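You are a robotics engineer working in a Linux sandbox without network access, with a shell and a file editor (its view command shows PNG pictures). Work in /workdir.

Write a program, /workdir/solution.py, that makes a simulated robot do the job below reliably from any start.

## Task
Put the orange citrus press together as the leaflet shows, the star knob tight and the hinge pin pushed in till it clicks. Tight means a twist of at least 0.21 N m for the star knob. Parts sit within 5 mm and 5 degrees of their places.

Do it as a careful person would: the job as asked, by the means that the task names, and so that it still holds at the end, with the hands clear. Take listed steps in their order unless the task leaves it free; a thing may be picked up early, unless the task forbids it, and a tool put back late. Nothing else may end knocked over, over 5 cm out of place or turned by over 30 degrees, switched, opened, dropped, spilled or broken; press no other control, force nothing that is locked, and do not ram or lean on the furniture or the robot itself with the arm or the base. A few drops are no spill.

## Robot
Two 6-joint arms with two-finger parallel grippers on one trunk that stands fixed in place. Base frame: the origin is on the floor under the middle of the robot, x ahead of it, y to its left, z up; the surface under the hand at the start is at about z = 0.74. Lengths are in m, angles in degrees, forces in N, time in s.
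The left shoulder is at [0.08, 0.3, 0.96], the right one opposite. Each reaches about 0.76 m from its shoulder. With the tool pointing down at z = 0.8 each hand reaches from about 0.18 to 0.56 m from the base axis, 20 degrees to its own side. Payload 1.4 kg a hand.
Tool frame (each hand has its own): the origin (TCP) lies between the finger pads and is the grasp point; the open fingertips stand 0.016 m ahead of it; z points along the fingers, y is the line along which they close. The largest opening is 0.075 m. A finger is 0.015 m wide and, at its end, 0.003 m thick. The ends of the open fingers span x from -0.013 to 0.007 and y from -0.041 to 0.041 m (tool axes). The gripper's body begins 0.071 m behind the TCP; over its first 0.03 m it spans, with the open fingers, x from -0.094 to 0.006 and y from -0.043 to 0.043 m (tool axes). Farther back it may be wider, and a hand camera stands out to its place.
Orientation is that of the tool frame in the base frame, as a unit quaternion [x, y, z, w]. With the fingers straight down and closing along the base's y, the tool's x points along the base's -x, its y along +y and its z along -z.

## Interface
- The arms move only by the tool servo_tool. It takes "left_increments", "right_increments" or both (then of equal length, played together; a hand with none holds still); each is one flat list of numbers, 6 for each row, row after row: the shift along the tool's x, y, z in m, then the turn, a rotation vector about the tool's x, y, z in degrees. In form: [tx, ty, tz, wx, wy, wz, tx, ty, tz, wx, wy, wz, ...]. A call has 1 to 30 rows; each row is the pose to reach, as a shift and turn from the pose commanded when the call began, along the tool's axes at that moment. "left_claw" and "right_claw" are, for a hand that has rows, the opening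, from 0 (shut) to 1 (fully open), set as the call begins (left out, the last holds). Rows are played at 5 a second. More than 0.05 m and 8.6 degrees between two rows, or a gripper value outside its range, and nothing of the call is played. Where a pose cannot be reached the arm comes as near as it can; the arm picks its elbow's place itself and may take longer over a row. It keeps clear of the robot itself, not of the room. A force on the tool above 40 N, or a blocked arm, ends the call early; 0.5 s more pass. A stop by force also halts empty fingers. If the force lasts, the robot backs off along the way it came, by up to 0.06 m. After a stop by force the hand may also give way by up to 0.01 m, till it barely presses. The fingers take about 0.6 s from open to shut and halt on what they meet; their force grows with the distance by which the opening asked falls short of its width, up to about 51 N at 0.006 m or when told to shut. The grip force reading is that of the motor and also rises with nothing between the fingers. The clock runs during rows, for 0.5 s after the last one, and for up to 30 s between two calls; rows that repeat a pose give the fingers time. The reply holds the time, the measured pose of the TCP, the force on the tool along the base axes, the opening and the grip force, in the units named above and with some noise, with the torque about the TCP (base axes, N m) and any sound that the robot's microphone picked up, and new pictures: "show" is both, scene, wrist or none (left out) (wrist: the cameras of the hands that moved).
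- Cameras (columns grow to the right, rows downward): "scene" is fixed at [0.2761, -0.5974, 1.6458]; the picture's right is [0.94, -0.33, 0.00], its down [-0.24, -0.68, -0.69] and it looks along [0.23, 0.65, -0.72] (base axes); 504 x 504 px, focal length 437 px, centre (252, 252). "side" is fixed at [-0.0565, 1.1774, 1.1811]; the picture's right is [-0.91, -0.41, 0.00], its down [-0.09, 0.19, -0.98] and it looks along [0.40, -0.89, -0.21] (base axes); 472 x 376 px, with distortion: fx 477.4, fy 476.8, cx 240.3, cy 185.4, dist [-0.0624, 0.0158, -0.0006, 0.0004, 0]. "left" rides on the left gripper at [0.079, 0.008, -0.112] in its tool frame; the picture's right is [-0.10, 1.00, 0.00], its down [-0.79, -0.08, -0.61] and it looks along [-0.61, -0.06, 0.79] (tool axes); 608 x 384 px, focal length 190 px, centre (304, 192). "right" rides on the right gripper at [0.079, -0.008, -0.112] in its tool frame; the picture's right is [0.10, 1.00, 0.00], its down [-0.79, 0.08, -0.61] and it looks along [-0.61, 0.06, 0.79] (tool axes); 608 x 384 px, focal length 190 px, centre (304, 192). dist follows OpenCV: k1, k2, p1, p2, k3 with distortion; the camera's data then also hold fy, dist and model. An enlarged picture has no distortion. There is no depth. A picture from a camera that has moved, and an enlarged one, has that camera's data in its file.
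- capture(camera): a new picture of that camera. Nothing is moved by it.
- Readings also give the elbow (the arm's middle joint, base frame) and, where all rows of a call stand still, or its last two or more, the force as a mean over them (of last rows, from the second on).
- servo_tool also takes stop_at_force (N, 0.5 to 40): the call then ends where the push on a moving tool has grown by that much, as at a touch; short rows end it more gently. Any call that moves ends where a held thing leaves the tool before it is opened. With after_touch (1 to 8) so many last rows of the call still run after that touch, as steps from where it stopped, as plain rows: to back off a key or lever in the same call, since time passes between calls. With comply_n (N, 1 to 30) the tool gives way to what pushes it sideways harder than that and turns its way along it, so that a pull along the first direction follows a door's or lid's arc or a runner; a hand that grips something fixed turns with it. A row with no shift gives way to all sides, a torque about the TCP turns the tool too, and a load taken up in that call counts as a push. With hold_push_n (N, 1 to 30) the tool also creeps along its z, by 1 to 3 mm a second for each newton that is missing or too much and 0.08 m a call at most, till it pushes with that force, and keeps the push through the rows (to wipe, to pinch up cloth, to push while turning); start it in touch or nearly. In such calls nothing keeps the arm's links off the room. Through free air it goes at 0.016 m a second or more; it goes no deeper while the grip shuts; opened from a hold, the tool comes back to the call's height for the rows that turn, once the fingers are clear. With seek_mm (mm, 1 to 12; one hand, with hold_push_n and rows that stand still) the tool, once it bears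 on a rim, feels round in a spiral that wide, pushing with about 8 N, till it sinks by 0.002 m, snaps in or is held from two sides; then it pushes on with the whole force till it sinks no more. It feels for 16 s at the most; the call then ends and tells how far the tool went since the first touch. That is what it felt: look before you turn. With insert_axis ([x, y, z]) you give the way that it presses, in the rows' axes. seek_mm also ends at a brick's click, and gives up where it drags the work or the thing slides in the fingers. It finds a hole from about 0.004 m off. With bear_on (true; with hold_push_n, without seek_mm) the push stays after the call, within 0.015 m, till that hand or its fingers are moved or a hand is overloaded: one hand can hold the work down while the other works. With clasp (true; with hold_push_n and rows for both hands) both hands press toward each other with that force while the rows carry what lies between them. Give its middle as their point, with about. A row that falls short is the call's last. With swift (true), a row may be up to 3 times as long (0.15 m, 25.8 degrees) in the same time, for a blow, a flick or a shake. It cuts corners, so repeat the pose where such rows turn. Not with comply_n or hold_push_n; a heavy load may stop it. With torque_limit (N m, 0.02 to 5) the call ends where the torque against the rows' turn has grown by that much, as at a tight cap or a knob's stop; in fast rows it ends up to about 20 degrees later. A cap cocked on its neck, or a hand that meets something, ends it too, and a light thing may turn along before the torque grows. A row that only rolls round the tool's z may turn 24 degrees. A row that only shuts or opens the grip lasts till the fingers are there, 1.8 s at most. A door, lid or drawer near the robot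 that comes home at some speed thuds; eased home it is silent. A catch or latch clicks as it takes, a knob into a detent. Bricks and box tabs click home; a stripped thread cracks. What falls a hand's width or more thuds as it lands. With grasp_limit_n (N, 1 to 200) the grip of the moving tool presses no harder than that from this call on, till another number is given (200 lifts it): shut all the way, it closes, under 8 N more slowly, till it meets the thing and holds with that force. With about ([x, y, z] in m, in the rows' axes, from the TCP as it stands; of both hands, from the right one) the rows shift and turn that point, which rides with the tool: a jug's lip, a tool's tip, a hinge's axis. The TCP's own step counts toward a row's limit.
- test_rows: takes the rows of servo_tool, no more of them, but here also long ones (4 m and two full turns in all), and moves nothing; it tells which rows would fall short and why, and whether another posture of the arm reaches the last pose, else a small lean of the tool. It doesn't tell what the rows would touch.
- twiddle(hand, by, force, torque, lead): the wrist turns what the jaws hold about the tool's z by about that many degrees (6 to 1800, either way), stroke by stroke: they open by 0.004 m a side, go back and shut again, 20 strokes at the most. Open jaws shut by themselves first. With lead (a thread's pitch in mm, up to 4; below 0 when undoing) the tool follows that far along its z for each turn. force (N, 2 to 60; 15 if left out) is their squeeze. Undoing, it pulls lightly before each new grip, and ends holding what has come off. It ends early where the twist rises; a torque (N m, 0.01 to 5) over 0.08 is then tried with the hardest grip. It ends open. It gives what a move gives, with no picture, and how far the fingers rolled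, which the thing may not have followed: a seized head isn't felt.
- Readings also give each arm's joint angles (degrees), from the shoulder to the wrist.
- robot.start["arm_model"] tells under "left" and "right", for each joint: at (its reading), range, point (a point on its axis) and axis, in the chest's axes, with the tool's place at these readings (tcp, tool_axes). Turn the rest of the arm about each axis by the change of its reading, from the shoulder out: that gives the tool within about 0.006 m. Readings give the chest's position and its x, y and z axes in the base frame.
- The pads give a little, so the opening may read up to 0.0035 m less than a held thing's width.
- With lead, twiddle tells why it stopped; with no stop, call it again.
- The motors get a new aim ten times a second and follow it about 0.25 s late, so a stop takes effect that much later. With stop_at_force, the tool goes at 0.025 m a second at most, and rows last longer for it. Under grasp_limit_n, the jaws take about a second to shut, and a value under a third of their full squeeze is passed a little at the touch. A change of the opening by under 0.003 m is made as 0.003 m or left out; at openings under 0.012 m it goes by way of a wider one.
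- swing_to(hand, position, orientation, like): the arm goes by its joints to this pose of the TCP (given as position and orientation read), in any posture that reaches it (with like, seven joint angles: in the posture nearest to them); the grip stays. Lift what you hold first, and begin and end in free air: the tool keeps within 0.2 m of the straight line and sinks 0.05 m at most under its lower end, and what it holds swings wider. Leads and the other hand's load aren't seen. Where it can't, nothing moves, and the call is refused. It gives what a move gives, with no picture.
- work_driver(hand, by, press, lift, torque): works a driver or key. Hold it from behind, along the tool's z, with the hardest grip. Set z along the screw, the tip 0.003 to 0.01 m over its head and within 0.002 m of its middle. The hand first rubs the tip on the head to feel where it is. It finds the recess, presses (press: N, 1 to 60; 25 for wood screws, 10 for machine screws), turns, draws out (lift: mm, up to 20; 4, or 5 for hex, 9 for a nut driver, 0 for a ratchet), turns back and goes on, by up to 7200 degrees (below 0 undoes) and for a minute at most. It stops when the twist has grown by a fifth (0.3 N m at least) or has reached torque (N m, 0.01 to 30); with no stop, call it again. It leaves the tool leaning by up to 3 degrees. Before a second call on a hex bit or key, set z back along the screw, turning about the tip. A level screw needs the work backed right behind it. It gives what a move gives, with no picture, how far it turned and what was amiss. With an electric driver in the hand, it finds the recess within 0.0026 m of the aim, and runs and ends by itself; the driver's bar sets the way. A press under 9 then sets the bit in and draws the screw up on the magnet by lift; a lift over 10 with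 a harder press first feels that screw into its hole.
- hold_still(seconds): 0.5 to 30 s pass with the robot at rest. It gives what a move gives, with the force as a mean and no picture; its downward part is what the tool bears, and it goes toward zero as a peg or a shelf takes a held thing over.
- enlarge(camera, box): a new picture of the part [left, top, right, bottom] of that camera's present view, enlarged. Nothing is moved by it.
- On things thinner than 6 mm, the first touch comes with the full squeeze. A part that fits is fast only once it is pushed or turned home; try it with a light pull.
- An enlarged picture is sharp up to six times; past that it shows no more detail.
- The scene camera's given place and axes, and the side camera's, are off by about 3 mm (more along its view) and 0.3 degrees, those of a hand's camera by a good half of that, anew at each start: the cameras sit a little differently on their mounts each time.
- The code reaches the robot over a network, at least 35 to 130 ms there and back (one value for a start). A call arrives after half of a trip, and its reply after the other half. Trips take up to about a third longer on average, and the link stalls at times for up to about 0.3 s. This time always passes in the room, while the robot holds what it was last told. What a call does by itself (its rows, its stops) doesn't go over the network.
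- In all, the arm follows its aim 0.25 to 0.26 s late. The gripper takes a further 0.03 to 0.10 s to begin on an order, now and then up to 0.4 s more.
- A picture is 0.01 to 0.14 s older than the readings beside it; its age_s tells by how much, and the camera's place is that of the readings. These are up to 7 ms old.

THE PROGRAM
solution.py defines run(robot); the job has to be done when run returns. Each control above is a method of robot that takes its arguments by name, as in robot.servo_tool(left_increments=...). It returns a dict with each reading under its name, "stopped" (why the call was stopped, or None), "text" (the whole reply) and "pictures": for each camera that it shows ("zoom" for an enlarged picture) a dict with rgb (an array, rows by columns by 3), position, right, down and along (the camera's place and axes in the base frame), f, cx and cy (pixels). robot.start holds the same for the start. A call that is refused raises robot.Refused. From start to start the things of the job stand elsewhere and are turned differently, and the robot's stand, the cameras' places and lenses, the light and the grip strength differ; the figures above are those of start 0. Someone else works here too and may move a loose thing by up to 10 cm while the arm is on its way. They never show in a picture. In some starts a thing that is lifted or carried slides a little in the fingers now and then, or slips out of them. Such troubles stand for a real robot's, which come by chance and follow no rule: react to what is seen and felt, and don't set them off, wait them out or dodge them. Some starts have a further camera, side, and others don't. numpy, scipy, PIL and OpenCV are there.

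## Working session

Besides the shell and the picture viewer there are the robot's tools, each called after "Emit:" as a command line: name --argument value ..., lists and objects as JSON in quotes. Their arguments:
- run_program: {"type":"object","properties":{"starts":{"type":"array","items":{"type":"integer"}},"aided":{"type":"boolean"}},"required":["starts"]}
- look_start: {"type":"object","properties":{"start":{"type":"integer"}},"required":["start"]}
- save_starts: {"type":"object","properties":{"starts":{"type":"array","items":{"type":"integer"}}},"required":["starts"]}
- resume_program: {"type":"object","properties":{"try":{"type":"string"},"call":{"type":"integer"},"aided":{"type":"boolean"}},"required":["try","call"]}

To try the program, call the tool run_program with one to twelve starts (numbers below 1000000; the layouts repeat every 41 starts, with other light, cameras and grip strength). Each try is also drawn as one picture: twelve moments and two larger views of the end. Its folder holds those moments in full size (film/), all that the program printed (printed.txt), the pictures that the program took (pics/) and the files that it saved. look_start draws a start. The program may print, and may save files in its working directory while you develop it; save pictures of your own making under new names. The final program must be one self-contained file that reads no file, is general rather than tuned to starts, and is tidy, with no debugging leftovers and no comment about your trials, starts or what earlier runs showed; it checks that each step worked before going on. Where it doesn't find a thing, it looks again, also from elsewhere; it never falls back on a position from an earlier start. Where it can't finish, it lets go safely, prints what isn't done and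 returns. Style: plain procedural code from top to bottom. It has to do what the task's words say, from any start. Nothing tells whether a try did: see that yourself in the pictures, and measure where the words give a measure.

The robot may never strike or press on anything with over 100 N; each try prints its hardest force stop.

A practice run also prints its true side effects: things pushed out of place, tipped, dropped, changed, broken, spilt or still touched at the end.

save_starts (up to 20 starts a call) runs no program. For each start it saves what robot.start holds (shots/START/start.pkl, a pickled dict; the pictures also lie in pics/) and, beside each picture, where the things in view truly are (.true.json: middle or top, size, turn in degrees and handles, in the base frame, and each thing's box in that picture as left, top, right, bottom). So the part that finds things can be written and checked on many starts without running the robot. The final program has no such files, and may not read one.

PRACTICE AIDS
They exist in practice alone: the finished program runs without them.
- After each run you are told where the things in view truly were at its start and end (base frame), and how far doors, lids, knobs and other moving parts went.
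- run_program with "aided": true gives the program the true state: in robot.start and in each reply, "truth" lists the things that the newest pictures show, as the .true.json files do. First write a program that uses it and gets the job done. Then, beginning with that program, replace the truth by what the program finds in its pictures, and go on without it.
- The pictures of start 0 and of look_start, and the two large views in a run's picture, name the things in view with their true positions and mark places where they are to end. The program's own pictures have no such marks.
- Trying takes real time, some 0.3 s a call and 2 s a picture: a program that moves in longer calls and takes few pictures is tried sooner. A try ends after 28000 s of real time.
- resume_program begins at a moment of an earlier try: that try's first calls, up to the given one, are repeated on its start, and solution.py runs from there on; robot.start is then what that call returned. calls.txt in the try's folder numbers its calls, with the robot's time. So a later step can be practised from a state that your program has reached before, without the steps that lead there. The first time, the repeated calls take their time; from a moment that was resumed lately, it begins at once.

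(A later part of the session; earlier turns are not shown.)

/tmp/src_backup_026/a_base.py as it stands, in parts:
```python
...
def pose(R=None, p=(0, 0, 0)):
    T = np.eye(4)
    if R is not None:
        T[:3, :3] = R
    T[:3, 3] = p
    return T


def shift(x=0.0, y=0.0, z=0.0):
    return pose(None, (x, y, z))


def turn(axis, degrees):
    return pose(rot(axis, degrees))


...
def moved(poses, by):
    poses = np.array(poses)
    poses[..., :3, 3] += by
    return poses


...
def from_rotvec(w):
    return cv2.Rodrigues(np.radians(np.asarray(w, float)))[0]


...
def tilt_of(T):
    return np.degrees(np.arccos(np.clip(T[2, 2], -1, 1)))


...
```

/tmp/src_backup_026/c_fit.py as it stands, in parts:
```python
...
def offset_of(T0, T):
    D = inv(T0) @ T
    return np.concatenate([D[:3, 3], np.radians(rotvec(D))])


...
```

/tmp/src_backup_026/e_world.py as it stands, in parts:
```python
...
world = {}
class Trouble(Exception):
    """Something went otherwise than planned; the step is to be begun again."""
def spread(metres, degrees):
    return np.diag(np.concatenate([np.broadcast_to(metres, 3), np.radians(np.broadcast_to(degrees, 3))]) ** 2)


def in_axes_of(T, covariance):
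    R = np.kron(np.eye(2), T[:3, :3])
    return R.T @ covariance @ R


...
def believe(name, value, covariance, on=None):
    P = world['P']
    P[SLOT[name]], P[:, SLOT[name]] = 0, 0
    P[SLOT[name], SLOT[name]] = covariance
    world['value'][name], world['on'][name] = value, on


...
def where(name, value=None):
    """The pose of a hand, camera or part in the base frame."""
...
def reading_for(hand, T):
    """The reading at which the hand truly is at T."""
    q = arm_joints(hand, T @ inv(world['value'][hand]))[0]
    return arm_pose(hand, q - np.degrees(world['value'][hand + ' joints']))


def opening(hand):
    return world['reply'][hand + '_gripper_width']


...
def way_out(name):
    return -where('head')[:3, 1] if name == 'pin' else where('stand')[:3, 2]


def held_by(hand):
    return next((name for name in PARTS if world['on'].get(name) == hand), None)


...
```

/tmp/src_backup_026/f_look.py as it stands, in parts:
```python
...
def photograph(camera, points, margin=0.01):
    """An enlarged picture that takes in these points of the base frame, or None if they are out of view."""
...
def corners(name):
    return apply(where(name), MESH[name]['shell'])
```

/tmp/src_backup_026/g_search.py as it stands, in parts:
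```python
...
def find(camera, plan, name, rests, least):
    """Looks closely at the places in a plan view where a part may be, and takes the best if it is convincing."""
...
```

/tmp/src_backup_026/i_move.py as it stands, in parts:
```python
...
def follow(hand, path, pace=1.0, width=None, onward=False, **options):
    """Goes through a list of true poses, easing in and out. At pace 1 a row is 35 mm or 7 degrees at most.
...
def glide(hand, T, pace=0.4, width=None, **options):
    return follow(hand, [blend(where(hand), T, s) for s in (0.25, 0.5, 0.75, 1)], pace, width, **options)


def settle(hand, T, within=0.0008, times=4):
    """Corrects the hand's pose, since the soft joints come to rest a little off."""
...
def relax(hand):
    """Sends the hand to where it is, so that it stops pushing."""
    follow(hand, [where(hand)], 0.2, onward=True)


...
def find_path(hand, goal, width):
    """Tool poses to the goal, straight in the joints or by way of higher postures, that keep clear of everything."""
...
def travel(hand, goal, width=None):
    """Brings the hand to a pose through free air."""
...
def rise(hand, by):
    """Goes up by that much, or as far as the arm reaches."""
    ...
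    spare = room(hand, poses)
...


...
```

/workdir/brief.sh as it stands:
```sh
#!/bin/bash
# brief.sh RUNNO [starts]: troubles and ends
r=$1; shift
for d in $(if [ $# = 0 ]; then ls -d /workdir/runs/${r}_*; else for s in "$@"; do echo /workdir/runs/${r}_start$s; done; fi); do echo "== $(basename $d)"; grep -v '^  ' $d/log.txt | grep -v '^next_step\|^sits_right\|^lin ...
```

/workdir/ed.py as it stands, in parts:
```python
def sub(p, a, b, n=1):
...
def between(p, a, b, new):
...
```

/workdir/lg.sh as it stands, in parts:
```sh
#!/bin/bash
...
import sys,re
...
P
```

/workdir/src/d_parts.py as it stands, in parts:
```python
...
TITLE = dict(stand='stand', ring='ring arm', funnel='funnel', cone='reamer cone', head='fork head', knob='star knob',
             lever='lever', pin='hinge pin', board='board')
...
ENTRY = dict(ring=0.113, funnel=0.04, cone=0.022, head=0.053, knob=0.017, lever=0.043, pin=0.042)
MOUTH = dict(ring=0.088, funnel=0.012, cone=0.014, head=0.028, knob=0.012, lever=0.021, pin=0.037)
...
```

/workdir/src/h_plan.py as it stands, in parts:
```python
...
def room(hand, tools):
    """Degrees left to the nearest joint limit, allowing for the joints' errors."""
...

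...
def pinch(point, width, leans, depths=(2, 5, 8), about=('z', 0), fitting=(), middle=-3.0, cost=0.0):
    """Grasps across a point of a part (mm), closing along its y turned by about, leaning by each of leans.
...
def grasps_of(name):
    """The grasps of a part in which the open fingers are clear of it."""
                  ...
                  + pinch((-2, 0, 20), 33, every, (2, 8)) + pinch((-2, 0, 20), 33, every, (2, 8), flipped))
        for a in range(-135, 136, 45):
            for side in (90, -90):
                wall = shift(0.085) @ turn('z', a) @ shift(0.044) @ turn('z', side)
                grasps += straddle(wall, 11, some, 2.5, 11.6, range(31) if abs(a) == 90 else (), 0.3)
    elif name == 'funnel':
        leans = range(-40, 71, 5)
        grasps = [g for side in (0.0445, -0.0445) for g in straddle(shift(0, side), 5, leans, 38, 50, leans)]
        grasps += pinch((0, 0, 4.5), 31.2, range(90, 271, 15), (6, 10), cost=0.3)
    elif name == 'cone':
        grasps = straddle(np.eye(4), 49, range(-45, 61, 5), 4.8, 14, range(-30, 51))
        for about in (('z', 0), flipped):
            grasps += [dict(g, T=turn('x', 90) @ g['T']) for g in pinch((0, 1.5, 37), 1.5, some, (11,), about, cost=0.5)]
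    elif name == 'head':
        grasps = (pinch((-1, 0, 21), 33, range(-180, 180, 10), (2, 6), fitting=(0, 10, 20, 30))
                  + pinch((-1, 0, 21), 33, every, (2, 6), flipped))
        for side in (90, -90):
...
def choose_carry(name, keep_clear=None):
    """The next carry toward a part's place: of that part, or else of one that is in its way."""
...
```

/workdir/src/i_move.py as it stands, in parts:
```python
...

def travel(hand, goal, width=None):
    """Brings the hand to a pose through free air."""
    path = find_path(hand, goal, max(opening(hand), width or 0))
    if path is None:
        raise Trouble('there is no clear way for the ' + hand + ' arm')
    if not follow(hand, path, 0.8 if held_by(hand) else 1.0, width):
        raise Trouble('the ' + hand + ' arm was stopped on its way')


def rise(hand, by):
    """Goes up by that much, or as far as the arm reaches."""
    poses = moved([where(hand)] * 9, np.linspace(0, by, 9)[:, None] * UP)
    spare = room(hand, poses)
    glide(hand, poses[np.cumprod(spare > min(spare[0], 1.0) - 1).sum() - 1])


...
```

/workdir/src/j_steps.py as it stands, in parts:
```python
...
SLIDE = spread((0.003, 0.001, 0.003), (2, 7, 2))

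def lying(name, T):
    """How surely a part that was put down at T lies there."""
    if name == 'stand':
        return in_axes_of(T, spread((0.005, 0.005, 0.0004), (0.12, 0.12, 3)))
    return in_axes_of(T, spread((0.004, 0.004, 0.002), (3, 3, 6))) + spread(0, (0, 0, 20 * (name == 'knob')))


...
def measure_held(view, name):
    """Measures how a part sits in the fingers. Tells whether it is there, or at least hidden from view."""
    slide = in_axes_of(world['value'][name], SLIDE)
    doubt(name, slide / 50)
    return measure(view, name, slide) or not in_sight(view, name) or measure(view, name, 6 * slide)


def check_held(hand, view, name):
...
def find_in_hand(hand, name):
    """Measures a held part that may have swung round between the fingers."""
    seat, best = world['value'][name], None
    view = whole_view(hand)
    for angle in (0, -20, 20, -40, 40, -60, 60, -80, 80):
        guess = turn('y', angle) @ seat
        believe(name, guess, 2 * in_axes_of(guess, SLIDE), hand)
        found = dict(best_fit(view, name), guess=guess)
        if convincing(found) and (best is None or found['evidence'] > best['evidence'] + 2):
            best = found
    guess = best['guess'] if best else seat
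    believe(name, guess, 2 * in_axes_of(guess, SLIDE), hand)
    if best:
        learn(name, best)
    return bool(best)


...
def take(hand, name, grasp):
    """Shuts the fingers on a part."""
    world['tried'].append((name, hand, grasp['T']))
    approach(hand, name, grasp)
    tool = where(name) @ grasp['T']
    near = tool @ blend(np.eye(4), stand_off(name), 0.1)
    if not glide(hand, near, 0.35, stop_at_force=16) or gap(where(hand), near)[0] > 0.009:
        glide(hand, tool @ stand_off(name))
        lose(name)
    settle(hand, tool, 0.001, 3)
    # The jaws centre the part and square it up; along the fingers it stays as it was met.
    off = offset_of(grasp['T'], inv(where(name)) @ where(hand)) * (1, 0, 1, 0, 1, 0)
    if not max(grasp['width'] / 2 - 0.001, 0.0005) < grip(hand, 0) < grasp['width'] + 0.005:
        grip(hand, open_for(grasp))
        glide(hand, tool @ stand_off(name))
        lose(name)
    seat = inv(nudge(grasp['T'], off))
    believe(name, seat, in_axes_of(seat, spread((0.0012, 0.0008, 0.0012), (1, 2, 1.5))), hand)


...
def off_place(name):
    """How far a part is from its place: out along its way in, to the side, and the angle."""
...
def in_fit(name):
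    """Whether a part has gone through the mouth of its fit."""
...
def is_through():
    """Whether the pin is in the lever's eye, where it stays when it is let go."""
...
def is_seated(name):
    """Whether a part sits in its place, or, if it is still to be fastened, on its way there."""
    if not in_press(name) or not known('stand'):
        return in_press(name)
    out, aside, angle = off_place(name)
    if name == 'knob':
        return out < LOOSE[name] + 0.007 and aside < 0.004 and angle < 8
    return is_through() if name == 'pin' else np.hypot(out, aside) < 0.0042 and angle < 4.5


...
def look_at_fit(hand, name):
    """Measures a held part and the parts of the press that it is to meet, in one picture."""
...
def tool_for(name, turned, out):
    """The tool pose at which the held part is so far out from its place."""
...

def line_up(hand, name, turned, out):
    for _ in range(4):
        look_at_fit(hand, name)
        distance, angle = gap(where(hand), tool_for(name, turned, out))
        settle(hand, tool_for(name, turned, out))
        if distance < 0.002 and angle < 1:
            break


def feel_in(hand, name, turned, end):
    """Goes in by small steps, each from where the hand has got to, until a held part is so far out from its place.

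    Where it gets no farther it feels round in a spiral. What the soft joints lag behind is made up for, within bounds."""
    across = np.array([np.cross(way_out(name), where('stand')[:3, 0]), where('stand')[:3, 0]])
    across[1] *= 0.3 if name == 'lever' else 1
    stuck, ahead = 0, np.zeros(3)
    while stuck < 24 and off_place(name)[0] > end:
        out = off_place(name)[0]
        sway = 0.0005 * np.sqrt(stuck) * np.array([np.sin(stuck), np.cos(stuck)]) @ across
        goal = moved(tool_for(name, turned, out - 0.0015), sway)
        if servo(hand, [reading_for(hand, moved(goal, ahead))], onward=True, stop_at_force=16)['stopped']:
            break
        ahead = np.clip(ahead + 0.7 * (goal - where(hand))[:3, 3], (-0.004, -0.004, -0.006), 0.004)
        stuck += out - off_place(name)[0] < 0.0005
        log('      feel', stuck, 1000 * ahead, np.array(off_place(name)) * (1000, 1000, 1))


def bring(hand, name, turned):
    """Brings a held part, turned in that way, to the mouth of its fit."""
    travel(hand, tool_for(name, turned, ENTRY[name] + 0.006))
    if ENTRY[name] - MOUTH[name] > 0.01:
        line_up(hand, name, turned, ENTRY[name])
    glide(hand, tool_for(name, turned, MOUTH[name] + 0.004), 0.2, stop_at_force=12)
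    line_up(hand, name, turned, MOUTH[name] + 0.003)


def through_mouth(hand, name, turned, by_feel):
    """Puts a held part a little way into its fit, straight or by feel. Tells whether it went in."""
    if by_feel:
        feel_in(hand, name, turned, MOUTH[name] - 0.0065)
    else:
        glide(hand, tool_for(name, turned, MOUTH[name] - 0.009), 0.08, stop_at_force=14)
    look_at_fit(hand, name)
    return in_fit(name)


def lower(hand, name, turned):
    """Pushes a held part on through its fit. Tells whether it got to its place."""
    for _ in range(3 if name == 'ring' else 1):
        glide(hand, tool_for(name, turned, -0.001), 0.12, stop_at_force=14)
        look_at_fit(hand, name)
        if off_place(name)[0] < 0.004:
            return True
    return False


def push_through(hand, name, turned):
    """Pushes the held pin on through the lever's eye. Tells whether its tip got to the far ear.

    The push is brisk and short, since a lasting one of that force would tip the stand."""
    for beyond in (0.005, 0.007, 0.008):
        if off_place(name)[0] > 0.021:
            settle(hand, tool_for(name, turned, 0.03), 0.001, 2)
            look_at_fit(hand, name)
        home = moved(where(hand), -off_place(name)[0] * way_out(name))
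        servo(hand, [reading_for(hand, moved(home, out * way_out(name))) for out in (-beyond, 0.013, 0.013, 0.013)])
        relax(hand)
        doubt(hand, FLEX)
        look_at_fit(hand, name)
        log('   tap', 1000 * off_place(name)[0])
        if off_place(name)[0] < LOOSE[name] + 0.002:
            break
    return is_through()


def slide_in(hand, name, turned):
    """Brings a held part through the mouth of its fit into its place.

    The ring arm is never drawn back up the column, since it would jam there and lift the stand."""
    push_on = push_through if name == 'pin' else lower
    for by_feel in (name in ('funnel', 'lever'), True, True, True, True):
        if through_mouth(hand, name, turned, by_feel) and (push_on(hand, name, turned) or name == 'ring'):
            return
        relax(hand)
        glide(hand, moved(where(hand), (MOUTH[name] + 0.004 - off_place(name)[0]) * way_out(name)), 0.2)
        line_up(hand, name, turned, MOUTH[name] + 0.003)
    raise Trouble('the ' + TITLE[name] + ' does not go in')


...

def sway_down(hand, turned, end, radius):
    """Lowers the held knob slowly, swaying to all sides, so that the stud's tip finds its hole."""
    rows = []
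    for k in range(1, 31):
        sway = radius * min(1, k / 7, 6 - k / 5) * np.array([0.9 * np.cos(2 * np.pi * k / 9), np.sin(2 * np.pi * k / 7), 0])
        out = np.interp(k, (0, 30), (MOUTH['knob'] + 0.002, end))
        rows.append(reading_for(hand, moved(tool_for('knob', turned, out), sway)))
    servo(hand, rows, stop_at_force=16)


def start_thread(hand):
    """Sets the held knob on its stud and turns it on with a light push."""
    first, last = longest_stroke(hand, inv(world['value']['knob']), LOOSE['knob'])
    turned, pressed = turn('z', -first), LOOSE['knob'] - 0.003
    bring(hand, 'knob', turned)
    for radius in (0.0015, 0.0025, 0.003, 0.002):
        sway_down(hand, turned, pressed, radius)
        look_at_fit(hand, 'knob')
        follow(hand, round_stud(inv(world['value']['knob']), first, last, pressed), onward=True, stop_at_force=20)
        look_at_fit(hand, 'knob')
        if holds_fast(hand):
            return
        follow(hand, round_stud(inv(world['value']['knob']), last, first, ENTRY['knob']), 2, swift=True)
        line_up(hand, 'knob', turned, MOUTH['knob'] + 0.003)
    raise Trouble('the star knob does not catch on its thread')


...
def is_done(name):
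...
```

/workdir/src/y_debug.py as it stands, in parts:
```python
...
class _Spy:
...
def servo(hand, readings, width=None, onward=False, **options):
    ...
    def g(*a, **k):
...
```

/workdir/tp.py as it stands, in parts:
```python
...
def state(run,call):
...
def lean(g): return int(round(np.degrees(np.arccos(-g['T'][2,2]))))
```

```bash
cd /workdir && ./lg.sh 029_start67 163 190 q | cut -c1-110 | grep -v 'n[12] ' | head -42; echo ------; ./lg.sh 029_start73 124 143 | cut -c1-110 | head -24; echo -----;  ./lg.sh 029_start69 52 58 | cut -c1-110 | head; echo ----; ./lg.sh 029_start65 26 32 | cut -c1-110 | head
```

```text
slide_in(left cone .) #164
#165 s l n7 14 off [-1.1 -0.5 -0.3] 0.4 F[2 0 -1] w48.3
m154 #166 l cone~ NO sc0.28 ev4 su1 co1.00 len150
m153 #166 cone sc0.40 ev11 off 4.5 0.8 0.3
m155 #166 ring sc0.52 ev9 off 1.3 1.1 1.0
m156 #166 funnel sc0.51 ev6 off 0.0 1.0 0.2
#167 s l n3 14 off [0.4 -0.1 1.3] 0.1 F[-2 0 3] w48.3
m157 #168 cone sc0.47 ev9 off 0.3 0.4 0.6
m159 #168 ring sc0.52 ev5 off 1.2 1.1 1.0
m160 #168 funnel sc0.56 ev11 off 0.2 1.0 0.1
leave(left cone) #168
#170 s l n3 on w=60 200 off [1.2 0. 0.8] 0.3 F[-2 0 0] w60.2
#171 s l n6 off [0.2 0.4 -1.7] 0.5 F[1 0 -1] w60.2
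m161 #172 ring sc0.59 ev11 off 1.2 1.1 1.0
m162 #172 funnel sc0.46 ev12 off 0.2 1.1 0.2
m163 #172 l cone NO sc0.28 ev-2 su8 co1.00 len200
m164 #172 cone~ sc0.32 ev6 off -1.8 5.6 2.3
m165 #173 ring sc0.60 ev14 off 1.2 1.1 1.1
m166 #173 funnel sc0.35 ev9 off 0.2 1.1 0.2
m167 #173 cone sc0.41 ev5 off -1.1 7.7 2.7
m169 #174 ring sc0.62 ev15 off 1.2 1.1 1.1
m170 #174 funnel sc0.31 ev8 off 0.2 1.2 0.2
m171 #174 cone sc0.32 ev6 off -1.0 7.8 2.7
next_step() #174
take(left cone lean20 w49) #174
#175 s l n5 w=69 off [0.6 -0.3 1.5] 1.1 F[-3 0 -1] w69.2
m173 #176 l cone NO sc0.08 ev-6 su1 co0.74 len260
m174 #176 cone~ sc0.32 ev12 off 2.4 7.8 4.4
#177 s l n3 off [-1.9 -0. -1.5] 1.2 F[4 -1 0] w69.2
m175 #178 l cone NO sc0.23 ev3 su4 co0.65 len339
m176 #178 cone~ sc0.33 ev14 off 4.3 9.2 3.2
#179 s l n3 off [0.3 0.8 0.9] 1.0 F[3 -1 0] w69.2
m178 #180 cone~ sc0.33 ev14 off 4.1 9.4 2.2
#181 s l n6 16 off [0.7 -0.2 1.7] 0.5 F[1 -1 2] w69.2
#184 s l n3 on w=0 200 off [-14.6 0.1 -3.6] 3.4 F[-2 0 1] w0.0
#185 s l n3 on w=69 200 off [-1.5 0.1 -1.1] 0.6 F[3 0 0] w68.6
#186 s l n6 off [1.5 0.3 -0.2] 0.7 F[1 0 -1] w68.6
TROUBLE the reamer cone is not where it was
recover() #186
#187 s l n3 on w=69 200 off [1.5 0.3 -0.1] 0.7 F[0 1 -1] w68.6
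#188 s l n6 off [0.8 -0.3 0.2] 0.1 F[-2 1 -2] w68.6
look_below(left) #188
------
m126 #124 stand sc0.43 ev21 err [-2.2 2.5 -0. ]
m127 #124 ring sc0.58 ev48 err [-2.2 2. -0.1] off 0.9 0.7 1.0
next_step() #124
take(right funnel lean65 w5) #124
#125 s l n25 off [-3.2 -6.9 2.9] 0.9 F[0 0 2] w20.2
#126 s r n17 w=25 off [-2.6 -4.8 0.9] 0.6 F[-4 6 0] w25.6
#127 s r n17 on w=25 off [0.2 -5.1 1.8] 0.8 F[2 1 2] w25.6
m129 #128 funnel sc0.48 ev31 err [-1.2 2.8 -0.1]
#129 s r n2 off [2.3 0.2 -0.7] 0.7 F[-9 -1 0] w25.6
m132 #130 funnel~ sc0.50 ev32 err [-1.6 4.2 -0.3]
#131 s r n5 off [-0.3 -0.4 -3. ] 0.4 F[6 0 0] w25.6
m133 #132 funnel sc0.47 ev29 err [-2.2 3.6 -0.4]
#133 s r n6 16 off [1.3 0.3 0.9] 0.9 F[-8 0 1] w25.6
#134 s r n1 off [0.7 -0.6 -0.5] 0.4 F[-10 -1 1] w25.6
#135 s r n1 off [-2.1 -0.7 -3. ] 0.6 F[-2 0 -1] w25.6
#136 s r n1 off [-0.9 -0.3 -0.2] 0.3 F[-7 -1 0] w25.6
#137 s r n3 on w=0 200 off [0.6 0.5 3.5] 0.1 F[-7 -2 1] w1.1
#138 s r n3 on w=25 200 off [1. 0.4 4.1] 0.3 F[-8 -1 0] w25.2
#139 s r n6 off [-0.7 1.4 -5.1] 0.3 F[8 0 -1] w25.2
TROUBLE the funnel is not where it was
recover() #139
#140 s r n3 on w=25 200 off [-0.7 1.3 -5.1] 0.3 F[6 0 0] w25.2
#141 s r n6 off [1.8 0.4 0.9] 0.3 F[-7 1 -2] w25.2
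look_below(right) #141
-----
m65 #52 stand sc0.62 ev69 err [0.5 1. -0.2]
next_step() #52
take(left ring lean30 w11) #52
#53 s l n16 w=31 off [-2.7 1.3 3.1] 0.3 F[-4 3 1] w30.9
m67 #54 l ring NO sc0.03 ev-20 su2 co0.18 len688
m68 #54 l ring~ NO sc0.03 ev-19 su1 co0.18 len677
TROUBLE the ring arm is not where it was
recover() #54
#55 s l n3 on w=31 200 off [-2.4 0.8 3.5] 0.2 F[-4 2 1] w30.9
#56 s l n6 off [-0.3 0.1 -3.5] 0.1 F[0 0 -1] w30.9
----
m41 #26 s knob NO sc0.47 ev3 su3 co1.00 len83
m47 #26 s knob NO sc0.40 ev4 su1 co0.94 len77
m50 #26 s knob NO sc0.48 ev3 su4 co0.97 len79
m53 #26 s knob NO sc0.77 ev-0 su13 co0.97 len80
m54 #26 s knob NO sc0.55 ev2 su5 co0.95 len74
m36 #26 knob sc0.88 ev14 err [-2.9 9.8 1.8]
cpu 3.5s
next_step() #26
move_stand() #26
take(left stand lean10 w20) #26
```

```bash
cd /workdir && python3 rep.py 029_start67 157 163 164 174
```

```text
029_start67 157 cone sc0.47 ev9 su0 co1.00 len124 [-0.1  0.   0.1] [ 0.1 -0.5  0.3]
029_start67 163 cone sc0.28 ev0 su7 co1.00 len221 [-1.  -0.8 -1.1] [-2.5 -0.9  4.2]
029_start67 164 cone sc0.30 ev6 su1 co1.00 len200 [ 1.5 -1.7 -4.4] [-4.8 -0.8  5.4]
029_start67 174 cone sc0.33 ev14 su2 co0.67 len341 [ 0.4 -0.1  3.5] [ 1.  -2.9  3.4]
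```

View /tmp/m.png

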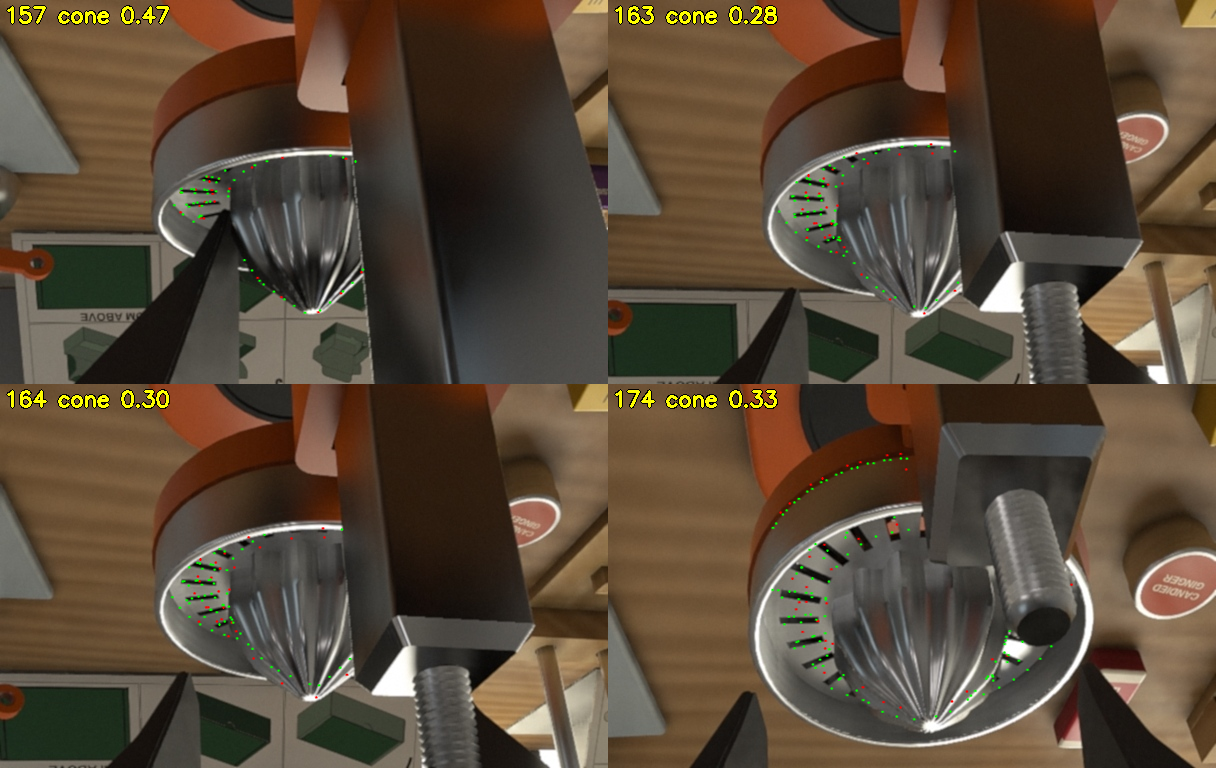

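```bash
cd /workdir && sed -n 20,74p src/a_base.py && python3 - <<'P'
from ed import *
p='src/j_steps.py'
# 5. wiggle for lever, knob and pin
between(p,'def sway_down(','def start_thread(','')
sub(p,"sway_down(hand, turned, pressed, radius)","sway_in(hand, 'knob', turned, pressed, radius, 1)")
sub(p,'''def feel_in(hand''','''def sway_in(hand, name, turned, end, radius, calls=2):
    """Goes in slowly, swaying to all sides, so that a part that lands on an edge finds its way before it bears hard."""
    rows = []
    for k in range(1, 30 * calls + 1):
        s = k / (30 * calls)
        sway = radius * min(1, k / 7, 6 * (1 - s)) * np.array([np.sin(2 * np.pi * k / 7), np.cos(2 * np.pi * k / 9)])
        out = MOUTH[name] + 0.002 + s * (end - MOUTH[name] - 0.002)
        rows.append(reading_for(hand, moved(tool_for(name, turned, out), sway @ sideways(name))))
    for k, some in enumerate(np.split(np.array(rows), calls)):
        if servo(hand, some, onward=k > 0, stop_at_force=16)['stopped']:
            break


def feel_in(hand''')
sub(p,'''def sway_in(''','''def sideways(name):
    """The two directions across a part's way in; the lever has room enough along the fork."""
    ahead = where('stand')[:3, 0]
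    return np.array([np.cross(way_out(name), ahead), ahead * (0.3 if name == 'lever' else 0.9)])


def sway_in(''')
sub(p,'''    across = np.array([np.cross(way_out(name), where('stand')[:3, 0]), where('stand')[:3, 0]])
    across[1] *= 0.3 if name == 'lever' else 1
''','')
sub(p,"np.cos(stuck)]) @ across","np.cos(stuck)]) @ sideways(name)")
between(p,'def bring(','def push_through(','''def bring(hand, name, turned):
    """Brings a held part, turned in that way, to the mouth of its fit. Shortly before, it is looked at once more."""
    travel(hand, tool_for(name, turned, ENTRY[name] + 0.006), short_by=0.07)
    check_held(hand, photograph(hand, corners(name), 0.02), name)
    check_reach(hand, name, turned, ENTRY[name])
    travel(hand, tool_for(name, turned, ENTRY[name] + 0.006))
    if ENTRY[name] - MOUTH[name] > 0.01:
        line_up(hand, name, turned, ENTRY[name])
    glide(hand, tool_for(name, turned, MOUTH[name] + 0.004), 0.2, stop_at_force=12)
    line_up(hand, name, turned, MOUTH[name] + 0.003)


def through_mouth(hand, name, turned, attempt):
    """Puts a held part a little way into its fit. Tells whether it went in."""
    if name == 'lever' or (name == 'pin' and attempt):
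        sway_in(hand, name, turned, MOUTH[name] - 0.0075, (0.0018, 0.0025, 0.003)[attempt % 3])
    elif name == 'funnel' or attempt:
        feel_in(hand, name, turned, MOUTH[name] - 0.0065)
    else:
        glide(hand, tool_for(name, turned, MOUTH[name] - 0.009), 0.08, stop_at_force=14)
    look_at_fit(hand, name)
    return in_fit(name)


def lower(hand, name, turned):
    """Pushes a held part on through its fit. Tells whether it got to its place.

    The ring arm wedges on the column if it tilts, so it goes down in stages and is levelled between them."""
    for _ in range(8 if name == 'ring' else 1):
        out, _, angle = off_place(name)
        if name == 'ring' and angle > 1.5:
            relax(hand)
            settle(hand, tool_for(name, turned, out), 0.0015, 2)
        stage = out - 0.014 if name == 'ring' and out > 0.055 else -0.001
        glide(hand, tool_for(name, turned, stage), 0.12, stop_at_force=14)
        look_at_fit(hand, name)
        if off_place(name)[0] < 0.004:
            return True
    return False


''')
sub(p,'''    for by_feel in (name in ('funnel', 'lever'), True, True, True, True):
        if through_mouth(hand, name, turned, by_feel) and''','''    for attempt in range(5):
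        if through_mouth(hand, name, turned, attempt) and''')
sub(p,'''def line_up(hand, name, turned, out):
    for _ in range(4):
        look_at_fit(hand, name)
''','''def check_reach(hand, name, turned, out):
    if room(hand, tool_for(name, turned, out)) < -2:
        raise Trouble('the ' + TITLE[name] + ' has slid so far in the fingers that it cannot be fitted')


def line_up(hand, name, turned, out):
    for _ in range(4):
        look_at_fit(hand, name)
        check_reach(hand, name, turned, out)
''')
sub(p,"    return is_through() if name == 'pin' else np.hypot(out, aside) < 0.0042 and angle < 4.5",
"""    if name == 'pin':
        return is_through()
    # All but the lever are centred by their fits once they are down and level.
    return np.hypot(out, aside * (1 if name == 'lever' else 0.4)) < 0.0042 and angle < 4.5""")
# 4. slide about the TCP
sub(p,"slide = in_axes_of(world['value'][name], SLIDE)","slide = in_grip(world['value'][name], SLIDE)")
sub(p,"2 * in_axes_of(guess, SLIDE)","2 * in_grip(guess, SLIDE)",0)
sub(p,"believe(name, seat, in_axes_of(seat, spread(","believe(name, seat, in_grip(seat, spread(")
sub(p,'''def lying(name, T):''','''def in_grip(seat, covariance):
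    """A doubt of shifts along the tool's axes and turns about its TCP, as it bears on a part that is held at seat."""
    lever_arm = np.eye(6)
    lever_arm[:3, 3:] = np.cross(seat[:3, 3], np.eye(3))
    return in_axes_of(seat, lever_arm @ covariance @ lever_arm.T)


def lying(name, T):''')
p='src/i_move.py'
between(p,'def travel(','def rise(','''def travel(hand, goal, width=None, short_by=0.0):
    """Brings the hand through free air to a pose, or on the way there as near to it as short_by."""
    path = find_path(hand, goal, max(opening(hand), width or 0))
    if path is None:
        raise Trouble('there is no clear way for the ' + hand + ' arm')
    path = path[np.minimum.accumulate(np.linalg.norm((path - goal)[:, :3, 3], axis=1)) >= short_by]
    if len(path) and not follow(hand, path, 0.8 if held_by(hand) else 1.0, width):
        raise Trouble('the ' + hand + ' arm was stopped on its way')


''')
p='src/h_plan.py'
sub(p,'''        grasps += pinch((0, 0, 4.5), 31.2,''','''        for side in (1, -1):
            grasps += pinch((0, -47 * side, 41.2), 17.5, (0,), (10.5,), ('x', 90 * side), cost=0.4)
        grasps += pinch((0, 0, 4.5), 31.2,''')
sub('src/y_debug.py','sway_down','sway_in lower')
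sub('brief.sh',"s/^sway_down.*/~k/","s/^sway_in.*/s/")
sub('brief.sh',"^find(","^lower\\|^find(")
P
cat > /tmp/t69.py <<'P'
import sys; sys.path.insert(0,'/workdir')
from tp import *
exec(open('/workdir/src/j_steps.py').read().split('def lying')[0].split('SLIDE = ')[0][:0])
print([ (lean(g),g['width']) for g in grasps_of('funnel') if g['width']>.01])
for run,call in (('029_start69',89),('029_start77',87),('029_start68',170),('029_start73',122),('029_start74',90),('029_start62',80)):
    state(run,call); out=[]; t=time.time()
    try:
        for k in range(5):
            w=choose_carry('funnel'); n=w['name']
            out.append(f"{n}({w['hand'][0]} l{lean(w['grasp'])} w{1000*w['grasp']['width']:.0f} {w['cost']:.1f})"+('' if w['spot'] is None else ' -> %s tilt %.0f'%(w['spot'][:2,3].round(2),tilt_of(w['spot']))))
            if w['spot'] is None: break
            world['value'][n]=w['spot']
    except Trouble as e: out.append(str(e))
    print(run,*out,'%.0fs'%(time.time()-t))
P
python3 /tmp/t69.py; python3 - <<'P'
import sys; sys.path.insert(0,'/workdir')
from dev import *
seat=shift(0.08,0.03,0.01)@turn('z',40)@turn('x',20)
w=np.array([0.001,0.002,-0.001])
L=np.eye(6); L[:3,3:]=np.cross(seat[:3,3],np.eye(3))
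R=np.kron(np.eye(2),seat[:3,:3])
print(offset_of(seat,pose(from_rotvec(np.degrees(w)),[0,0,0])@seat), R.T@L@np.r_[0,0,0,w])
P
```

```text
    v = np.asarray(v, float)
    return v / np.maximum(np.linalg.norm(v, axis=-1, keepdims=True), 1e-12)


def pose(R=None, p=(0, 0, 0)):
    T = np.eye(4)
    if R is not None:
        T[:3, :3] = R
    T[:3, 3] = p
    return T


def shift(x=0.0, y=0.0, z=0.0):
    return pose(None, (x, y, z))


def turn(axis, degrees):
    return pose(rot(axis, degrees))


def inv(T):
    return pose(T[:3, :3].T, -T[:3, :3].T @ T[:3, 3])


def apply(T, points):
    return np.asarray(points, float) @ T[:3, :3].T + T[:3, 3]


def carried(poses, points):
    """Points as each of many poses carries them."""
    return points @ poses[:, :3, :3].transpose(0, 2, 1) + poses[:, None, :3, 3]


def moved(poses, by):
    poses = np.array(poses)
    poses[..., :3, 3] += by
    return poses


def rotvec(R):
    """Rotation vector in degrees."""
    return Rotation.from_matrix(R[:3, :3]).as_rotvec(degrees=True)


def from_rotvec(w):
    return cv2.Rodrigues(np.radians(np.asarray(w, float)))[0]


def gap(A, B):
    """Distance (m) and angle (degrees) between two poses."""
    return np.linalg.norm(A[:3, 3] - B[:3, 3]), np.linalg.norm(rotvec(A[:3, :3].T @ B[:3, :3]))


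def blend(A, B, s):
    R = A[:3, :3] @ from_rotvec(s * rotvec(A[:3, :3].T @ B[:3, :3]))
[(90, 0.0175), (90, 0.0175)]
029_start69 funnel(r l90 w18 6.2) -> [0.5  0.01] tilt 41 funnel(l l20 w5 1.4) 6s
029_start77 funnel(r l90 w18 6.7) -> [ 0.39 -0.16] tilt 41 funnel(l l35 w5 1.8) 4s
029_start68 funnel(r l90 w18 6.9) -> [ 0.51 -0.01] tilt 41 funnel(l l20 w5 1.4) 4s
029_start73 funnel(r l65 w5 4.8) 0s
029_start74 funnel(r l50 w5 2.3) 0s
029_start62 funnel(r l65 w5 2.8) 0s
[-0.    -0.    -0.     0.002  0.    -0.001] [-0.    -0.    -0.     0.002  0.    -0.001]
```

```bash
cd /workdir && cat > src/z_until.py <<'P'


_next_step = next_step
def next_step():
    if is_done(UNTIL): raise SystemError('done')
    return _next_step()
P
echo "UNTIL='funnel'" > src/z_u.py; python3 mkres.py 029_start69 90 && ./mk.sh y_debug.py y_state.py z_until.py z_u.py && python3 -c "import solution"
```

```text
2554 ../solution.py
```

Emit:
resume_program --try "029_start69" --call 90 --aided true

```text
start 69: the program ran to its end; ended at 249 s after 86 calls; force stops 0; side effects: none; picture: runs/030_start69/film.png
truly, at the start (base frame, m): citrus press stand middle [0.531, 0.226, 0.85], turned -15.0 degrees; ring arm middle [0.48, -0.017, 0.767], turned -88.0 degrees; juice funnel middle [0.674, -0.213, 0.769], turned -119.0 degrees; reamer cone middle [0.412, -0.249, 0.769], turned -179.0 degrees; fork head middle [0.383, 0.042, 0.767], turned -88.0 degrees; press lever middle [0.649, -0.013, 0.785], turned 117.0 degrees; star knob middle [0.49, -0.254, 0.76], turned -42.0 degrees; hinge pin middle [0.381, -0.046, 0.759], turned -88.0 degrees; drying tray middle [0.422, -0.49, 0.756], turned -90.0 degrees; dried pineapple packet middle [0.4, 0.355, 0.753],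 turned -82.0 degrees; parts board middle [0.497, -0.087, 0.744], turned -88.0 degrees; vent cap middle [0.52, -0.325, 0.75], turned -90.0 degrees; candied ginger tin middle [0.51, 0.358, 0.753], turned -105.0 degrees; filler cap middle [0.38, 0.44, 0.749], turned -90.0 degrees; dryer lid middle [0.418, -0.76, 0.758], turned -90.0 degrees; chard marker middle [0.465, 0.475, 0.775], turned -90.0 degrees
truly, at the end (base frame, m): citrus press stand middle [0.403, 0.224, 0.85], turned 2.0 degrees; ring arm middle [0.404, 0.224, 0.87], turned 2.0 degrees; juice funnel middle [0.43, 0.224, 0.857], turned 86.0 degrees; reamer cone middle [0.412, -0.249, 0.769], turned -179.0 degrees; fork head middle [0.383, 0.042, 0.767], turned -88.0 degrees; press lever middle [0.649, -0.013, 0.785], turned 117.0 degrees; star knob middle [0.49, -0.254, 0.76], turned -42.0 degrees; hinge pin middle [0.381, -0.046, 0.759], turned -88.0 degrees; dried pineapple packet middle [0.4, 0.355, 0.753], turned -82.0 degrees; candied ginger tin middle [0.51, 0.358, 0.753], turned -105.0 degrees; filler cap middle [0.38, 0.44, 0.749], turned -90.0 degrees; chard marker middle [0.465, 0.475, 0.775], turned -90.0 degrees; kale marker middle [0.515, 0.475, 0.775], turned -90.0 degrees; berry bar middle [0.615, 0.35, 0.75], turned -96.0 degrees; level float middle [0.375, 0.515, 0.781], turned -90.0 degrees; basil marker middle [0.565, 0.475, 0.775], turned -90.0 degrees
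```

```bash
cd /workdir; ./lg.sh 030_start69 90 140 | cut -c1-110 | grep -v 'n[12] ' | head -48; ls runs/030_start69/v* | head -12 | tr '\n' ' '
```

```text
next_step() #90
take(right funnel lean90 w18) #90
#91 s l n24 off [-0.5 -1.7 -1.2] 0.7 F[-2 2 1] w20.1
#92 s r n16 w=38 off [0.5 0.8 0.8] 0.5 F[-2 4 0] w38.1
#93 s r n15 on w=38 off [1.9 -2.6 2. ] 1.0 F[-3 0 1] w38.1
m1 #94 funnel sc0.50 ev34 err [0.7 -1.3 0.4]
m4 #96 funnel~ sc0.50 ev37 err [0.8 -0.1 -0. ]
#97 s r n6 16 off [-2. 3.8 -0.8] 0.5 F[-4 0 2] w38.1
#99 s r n3 on w=0 200 off [0.4 -0.5 0.1] 0.4 F[-3 0 0] w17.3
#101 s r n5 off [-1.1 -0.4 -7.9] 1.2 F[0 1 -3] w17.3
m5 #102 funnel sc0.49 ev25 err [2.9 -5.6 1.8]
put_down(right funnel . .) #102
#103 s r n15 off [-1.2 -0.2 -2.1] 0.8 F[2 0 -3] w17.3
m7 #104 funnel sc0.50 ev26 err [2.9 -2. 0.9]
#105 s r n4 off [0.9 0.9 0.2] 0.4 F[0 0 1] w17.3
#106 s r n5 12 off [-0.9 0. 0.1] 0.3 F[-2 1 0] w17.3
#108 s r n3 on w=29 200 off [-0.5 1. 1.2] 0.6 F[-2 0 1] w29.2
#109 s r n6 off [3.7 1.2 0.6] 0.8 F[2 1 -2] w29.2
m9 #110 funnel sc0.50 ev34 err [2.9 -3.9 0.4]
next_step() #110
take(left funnel lean20 w5) #110
#111 s r n17 off [2.1 -1.6 0.2] 0.3 F[2 -3 0] w29.2
#112 s r n16 on off [1.4 -5.3 2.4] 0.6 F[0 0 -2] w29.2
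#113 s l n18 w=25 off [-3.6 -1.3 -0.8] 0.8 F[-3 0 -3] w25.2
#114 s l n18 on w=25 off [-3.5 -3.2 -2.9] 1.0 F[-1 0 2] w25.2
m11 #115 funnel sc0.46 ev44 err [4.1 -4.3 -1. ]
m13 #117 funnel sc0.43 ev42 err [4.1 -4.4 -0.9]
#118 s l n6 16 off [-0.3 -0.5 2.7] 0.4 F[-4 3 2] w25.2
#120 s l n3 on w=0 200 off [2.9 -2.1 2.6] 0.9 F[-2 2 2] w1.4
#121 s l n3 on w=25 200 off [1.4 -1.4 1.2] 0.7 F[0 0 1] w25.5
#122 s l n6 off [0.9 0.4 -3. ] 0.8 F[3 -2 -3] w25.5
TROUBLE the funnel is not where it was
recover() #122
#123 s l n3 on w=26 200 off [0.5 0.6 -3.3] 0.9 F[1 -2 -2] w25.5
#124 s l n6 off [0.4 0.3 0.1] 0.1 F[0 0 -3] w25.5
look_below(left) #124
m15 #125 l funnel~ NO sc0.00 ev-0 su0 co0.00 len0
find(left . funnel . 0.45) #126
m17 #127 l funnel NO sc0.09 ev-10 su1 co1.00 len642
m18 #127 l funnel NO sc0.14 ev-2 su1 co0.99 len817
m19 #127 l funnel NO sc0.19 ev-4 su10 co1.00 len881
m20 #127 l funnel NO sc0.20 ev2 su5 co1.00 len1033
m21 #127 l funnel NO sc0.05 ev-17 su1 co1.00 len717
m22 #127 l funnel NO sc0.05 ev-17 su2 co1.00 len735
next_step() #127
survey(funnel) #127
#128 s l n19 off [0.7 -1.9 1.9] 0.6 F[3 3 2] w25.5
#129 s l n19 on off [1.3 2.9 -0.8] 0.3 F[-1 1 -1] w25.5
runs/030_start69/v094.jpg runs/030_start69/v096.jpg runs/030_start69/v102.jpg runs/030_start69/v104.jpg runs/030_start69/v110.jpg runs/030_start69/v115.jpg runs/030_start69/v117.jpg runs/030_start69/v125.jpg runs/030_start69/v126.jpg runs/030_start69/v127.jpg runs/030_start69/v130.jpg runs/030_start69/v131.jpg 
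```

```bash
cd /workdir && python3 - <<'P'
from ed import *
sub('src/j_steps.py',"max(grasp['width'] / 2 - 0.001, 0.0005)","max(grasp['width'] / 2 - 0.002, 0.0005)")
P
./mk.sh y_debug.py && timeout 200 python3 fake.py 7 | tail -1; grep -c TROUBLE /tmp/fk/log.txt
```

```text
2538 ../solution.py
END calls 337 sim 411s fast ['knob', 'lever', 'pin'] real 24s cpu 25s fitted ['ring', 'funnel', 'cone', 'head', 'knob', 'lever', 'pin']
0
```

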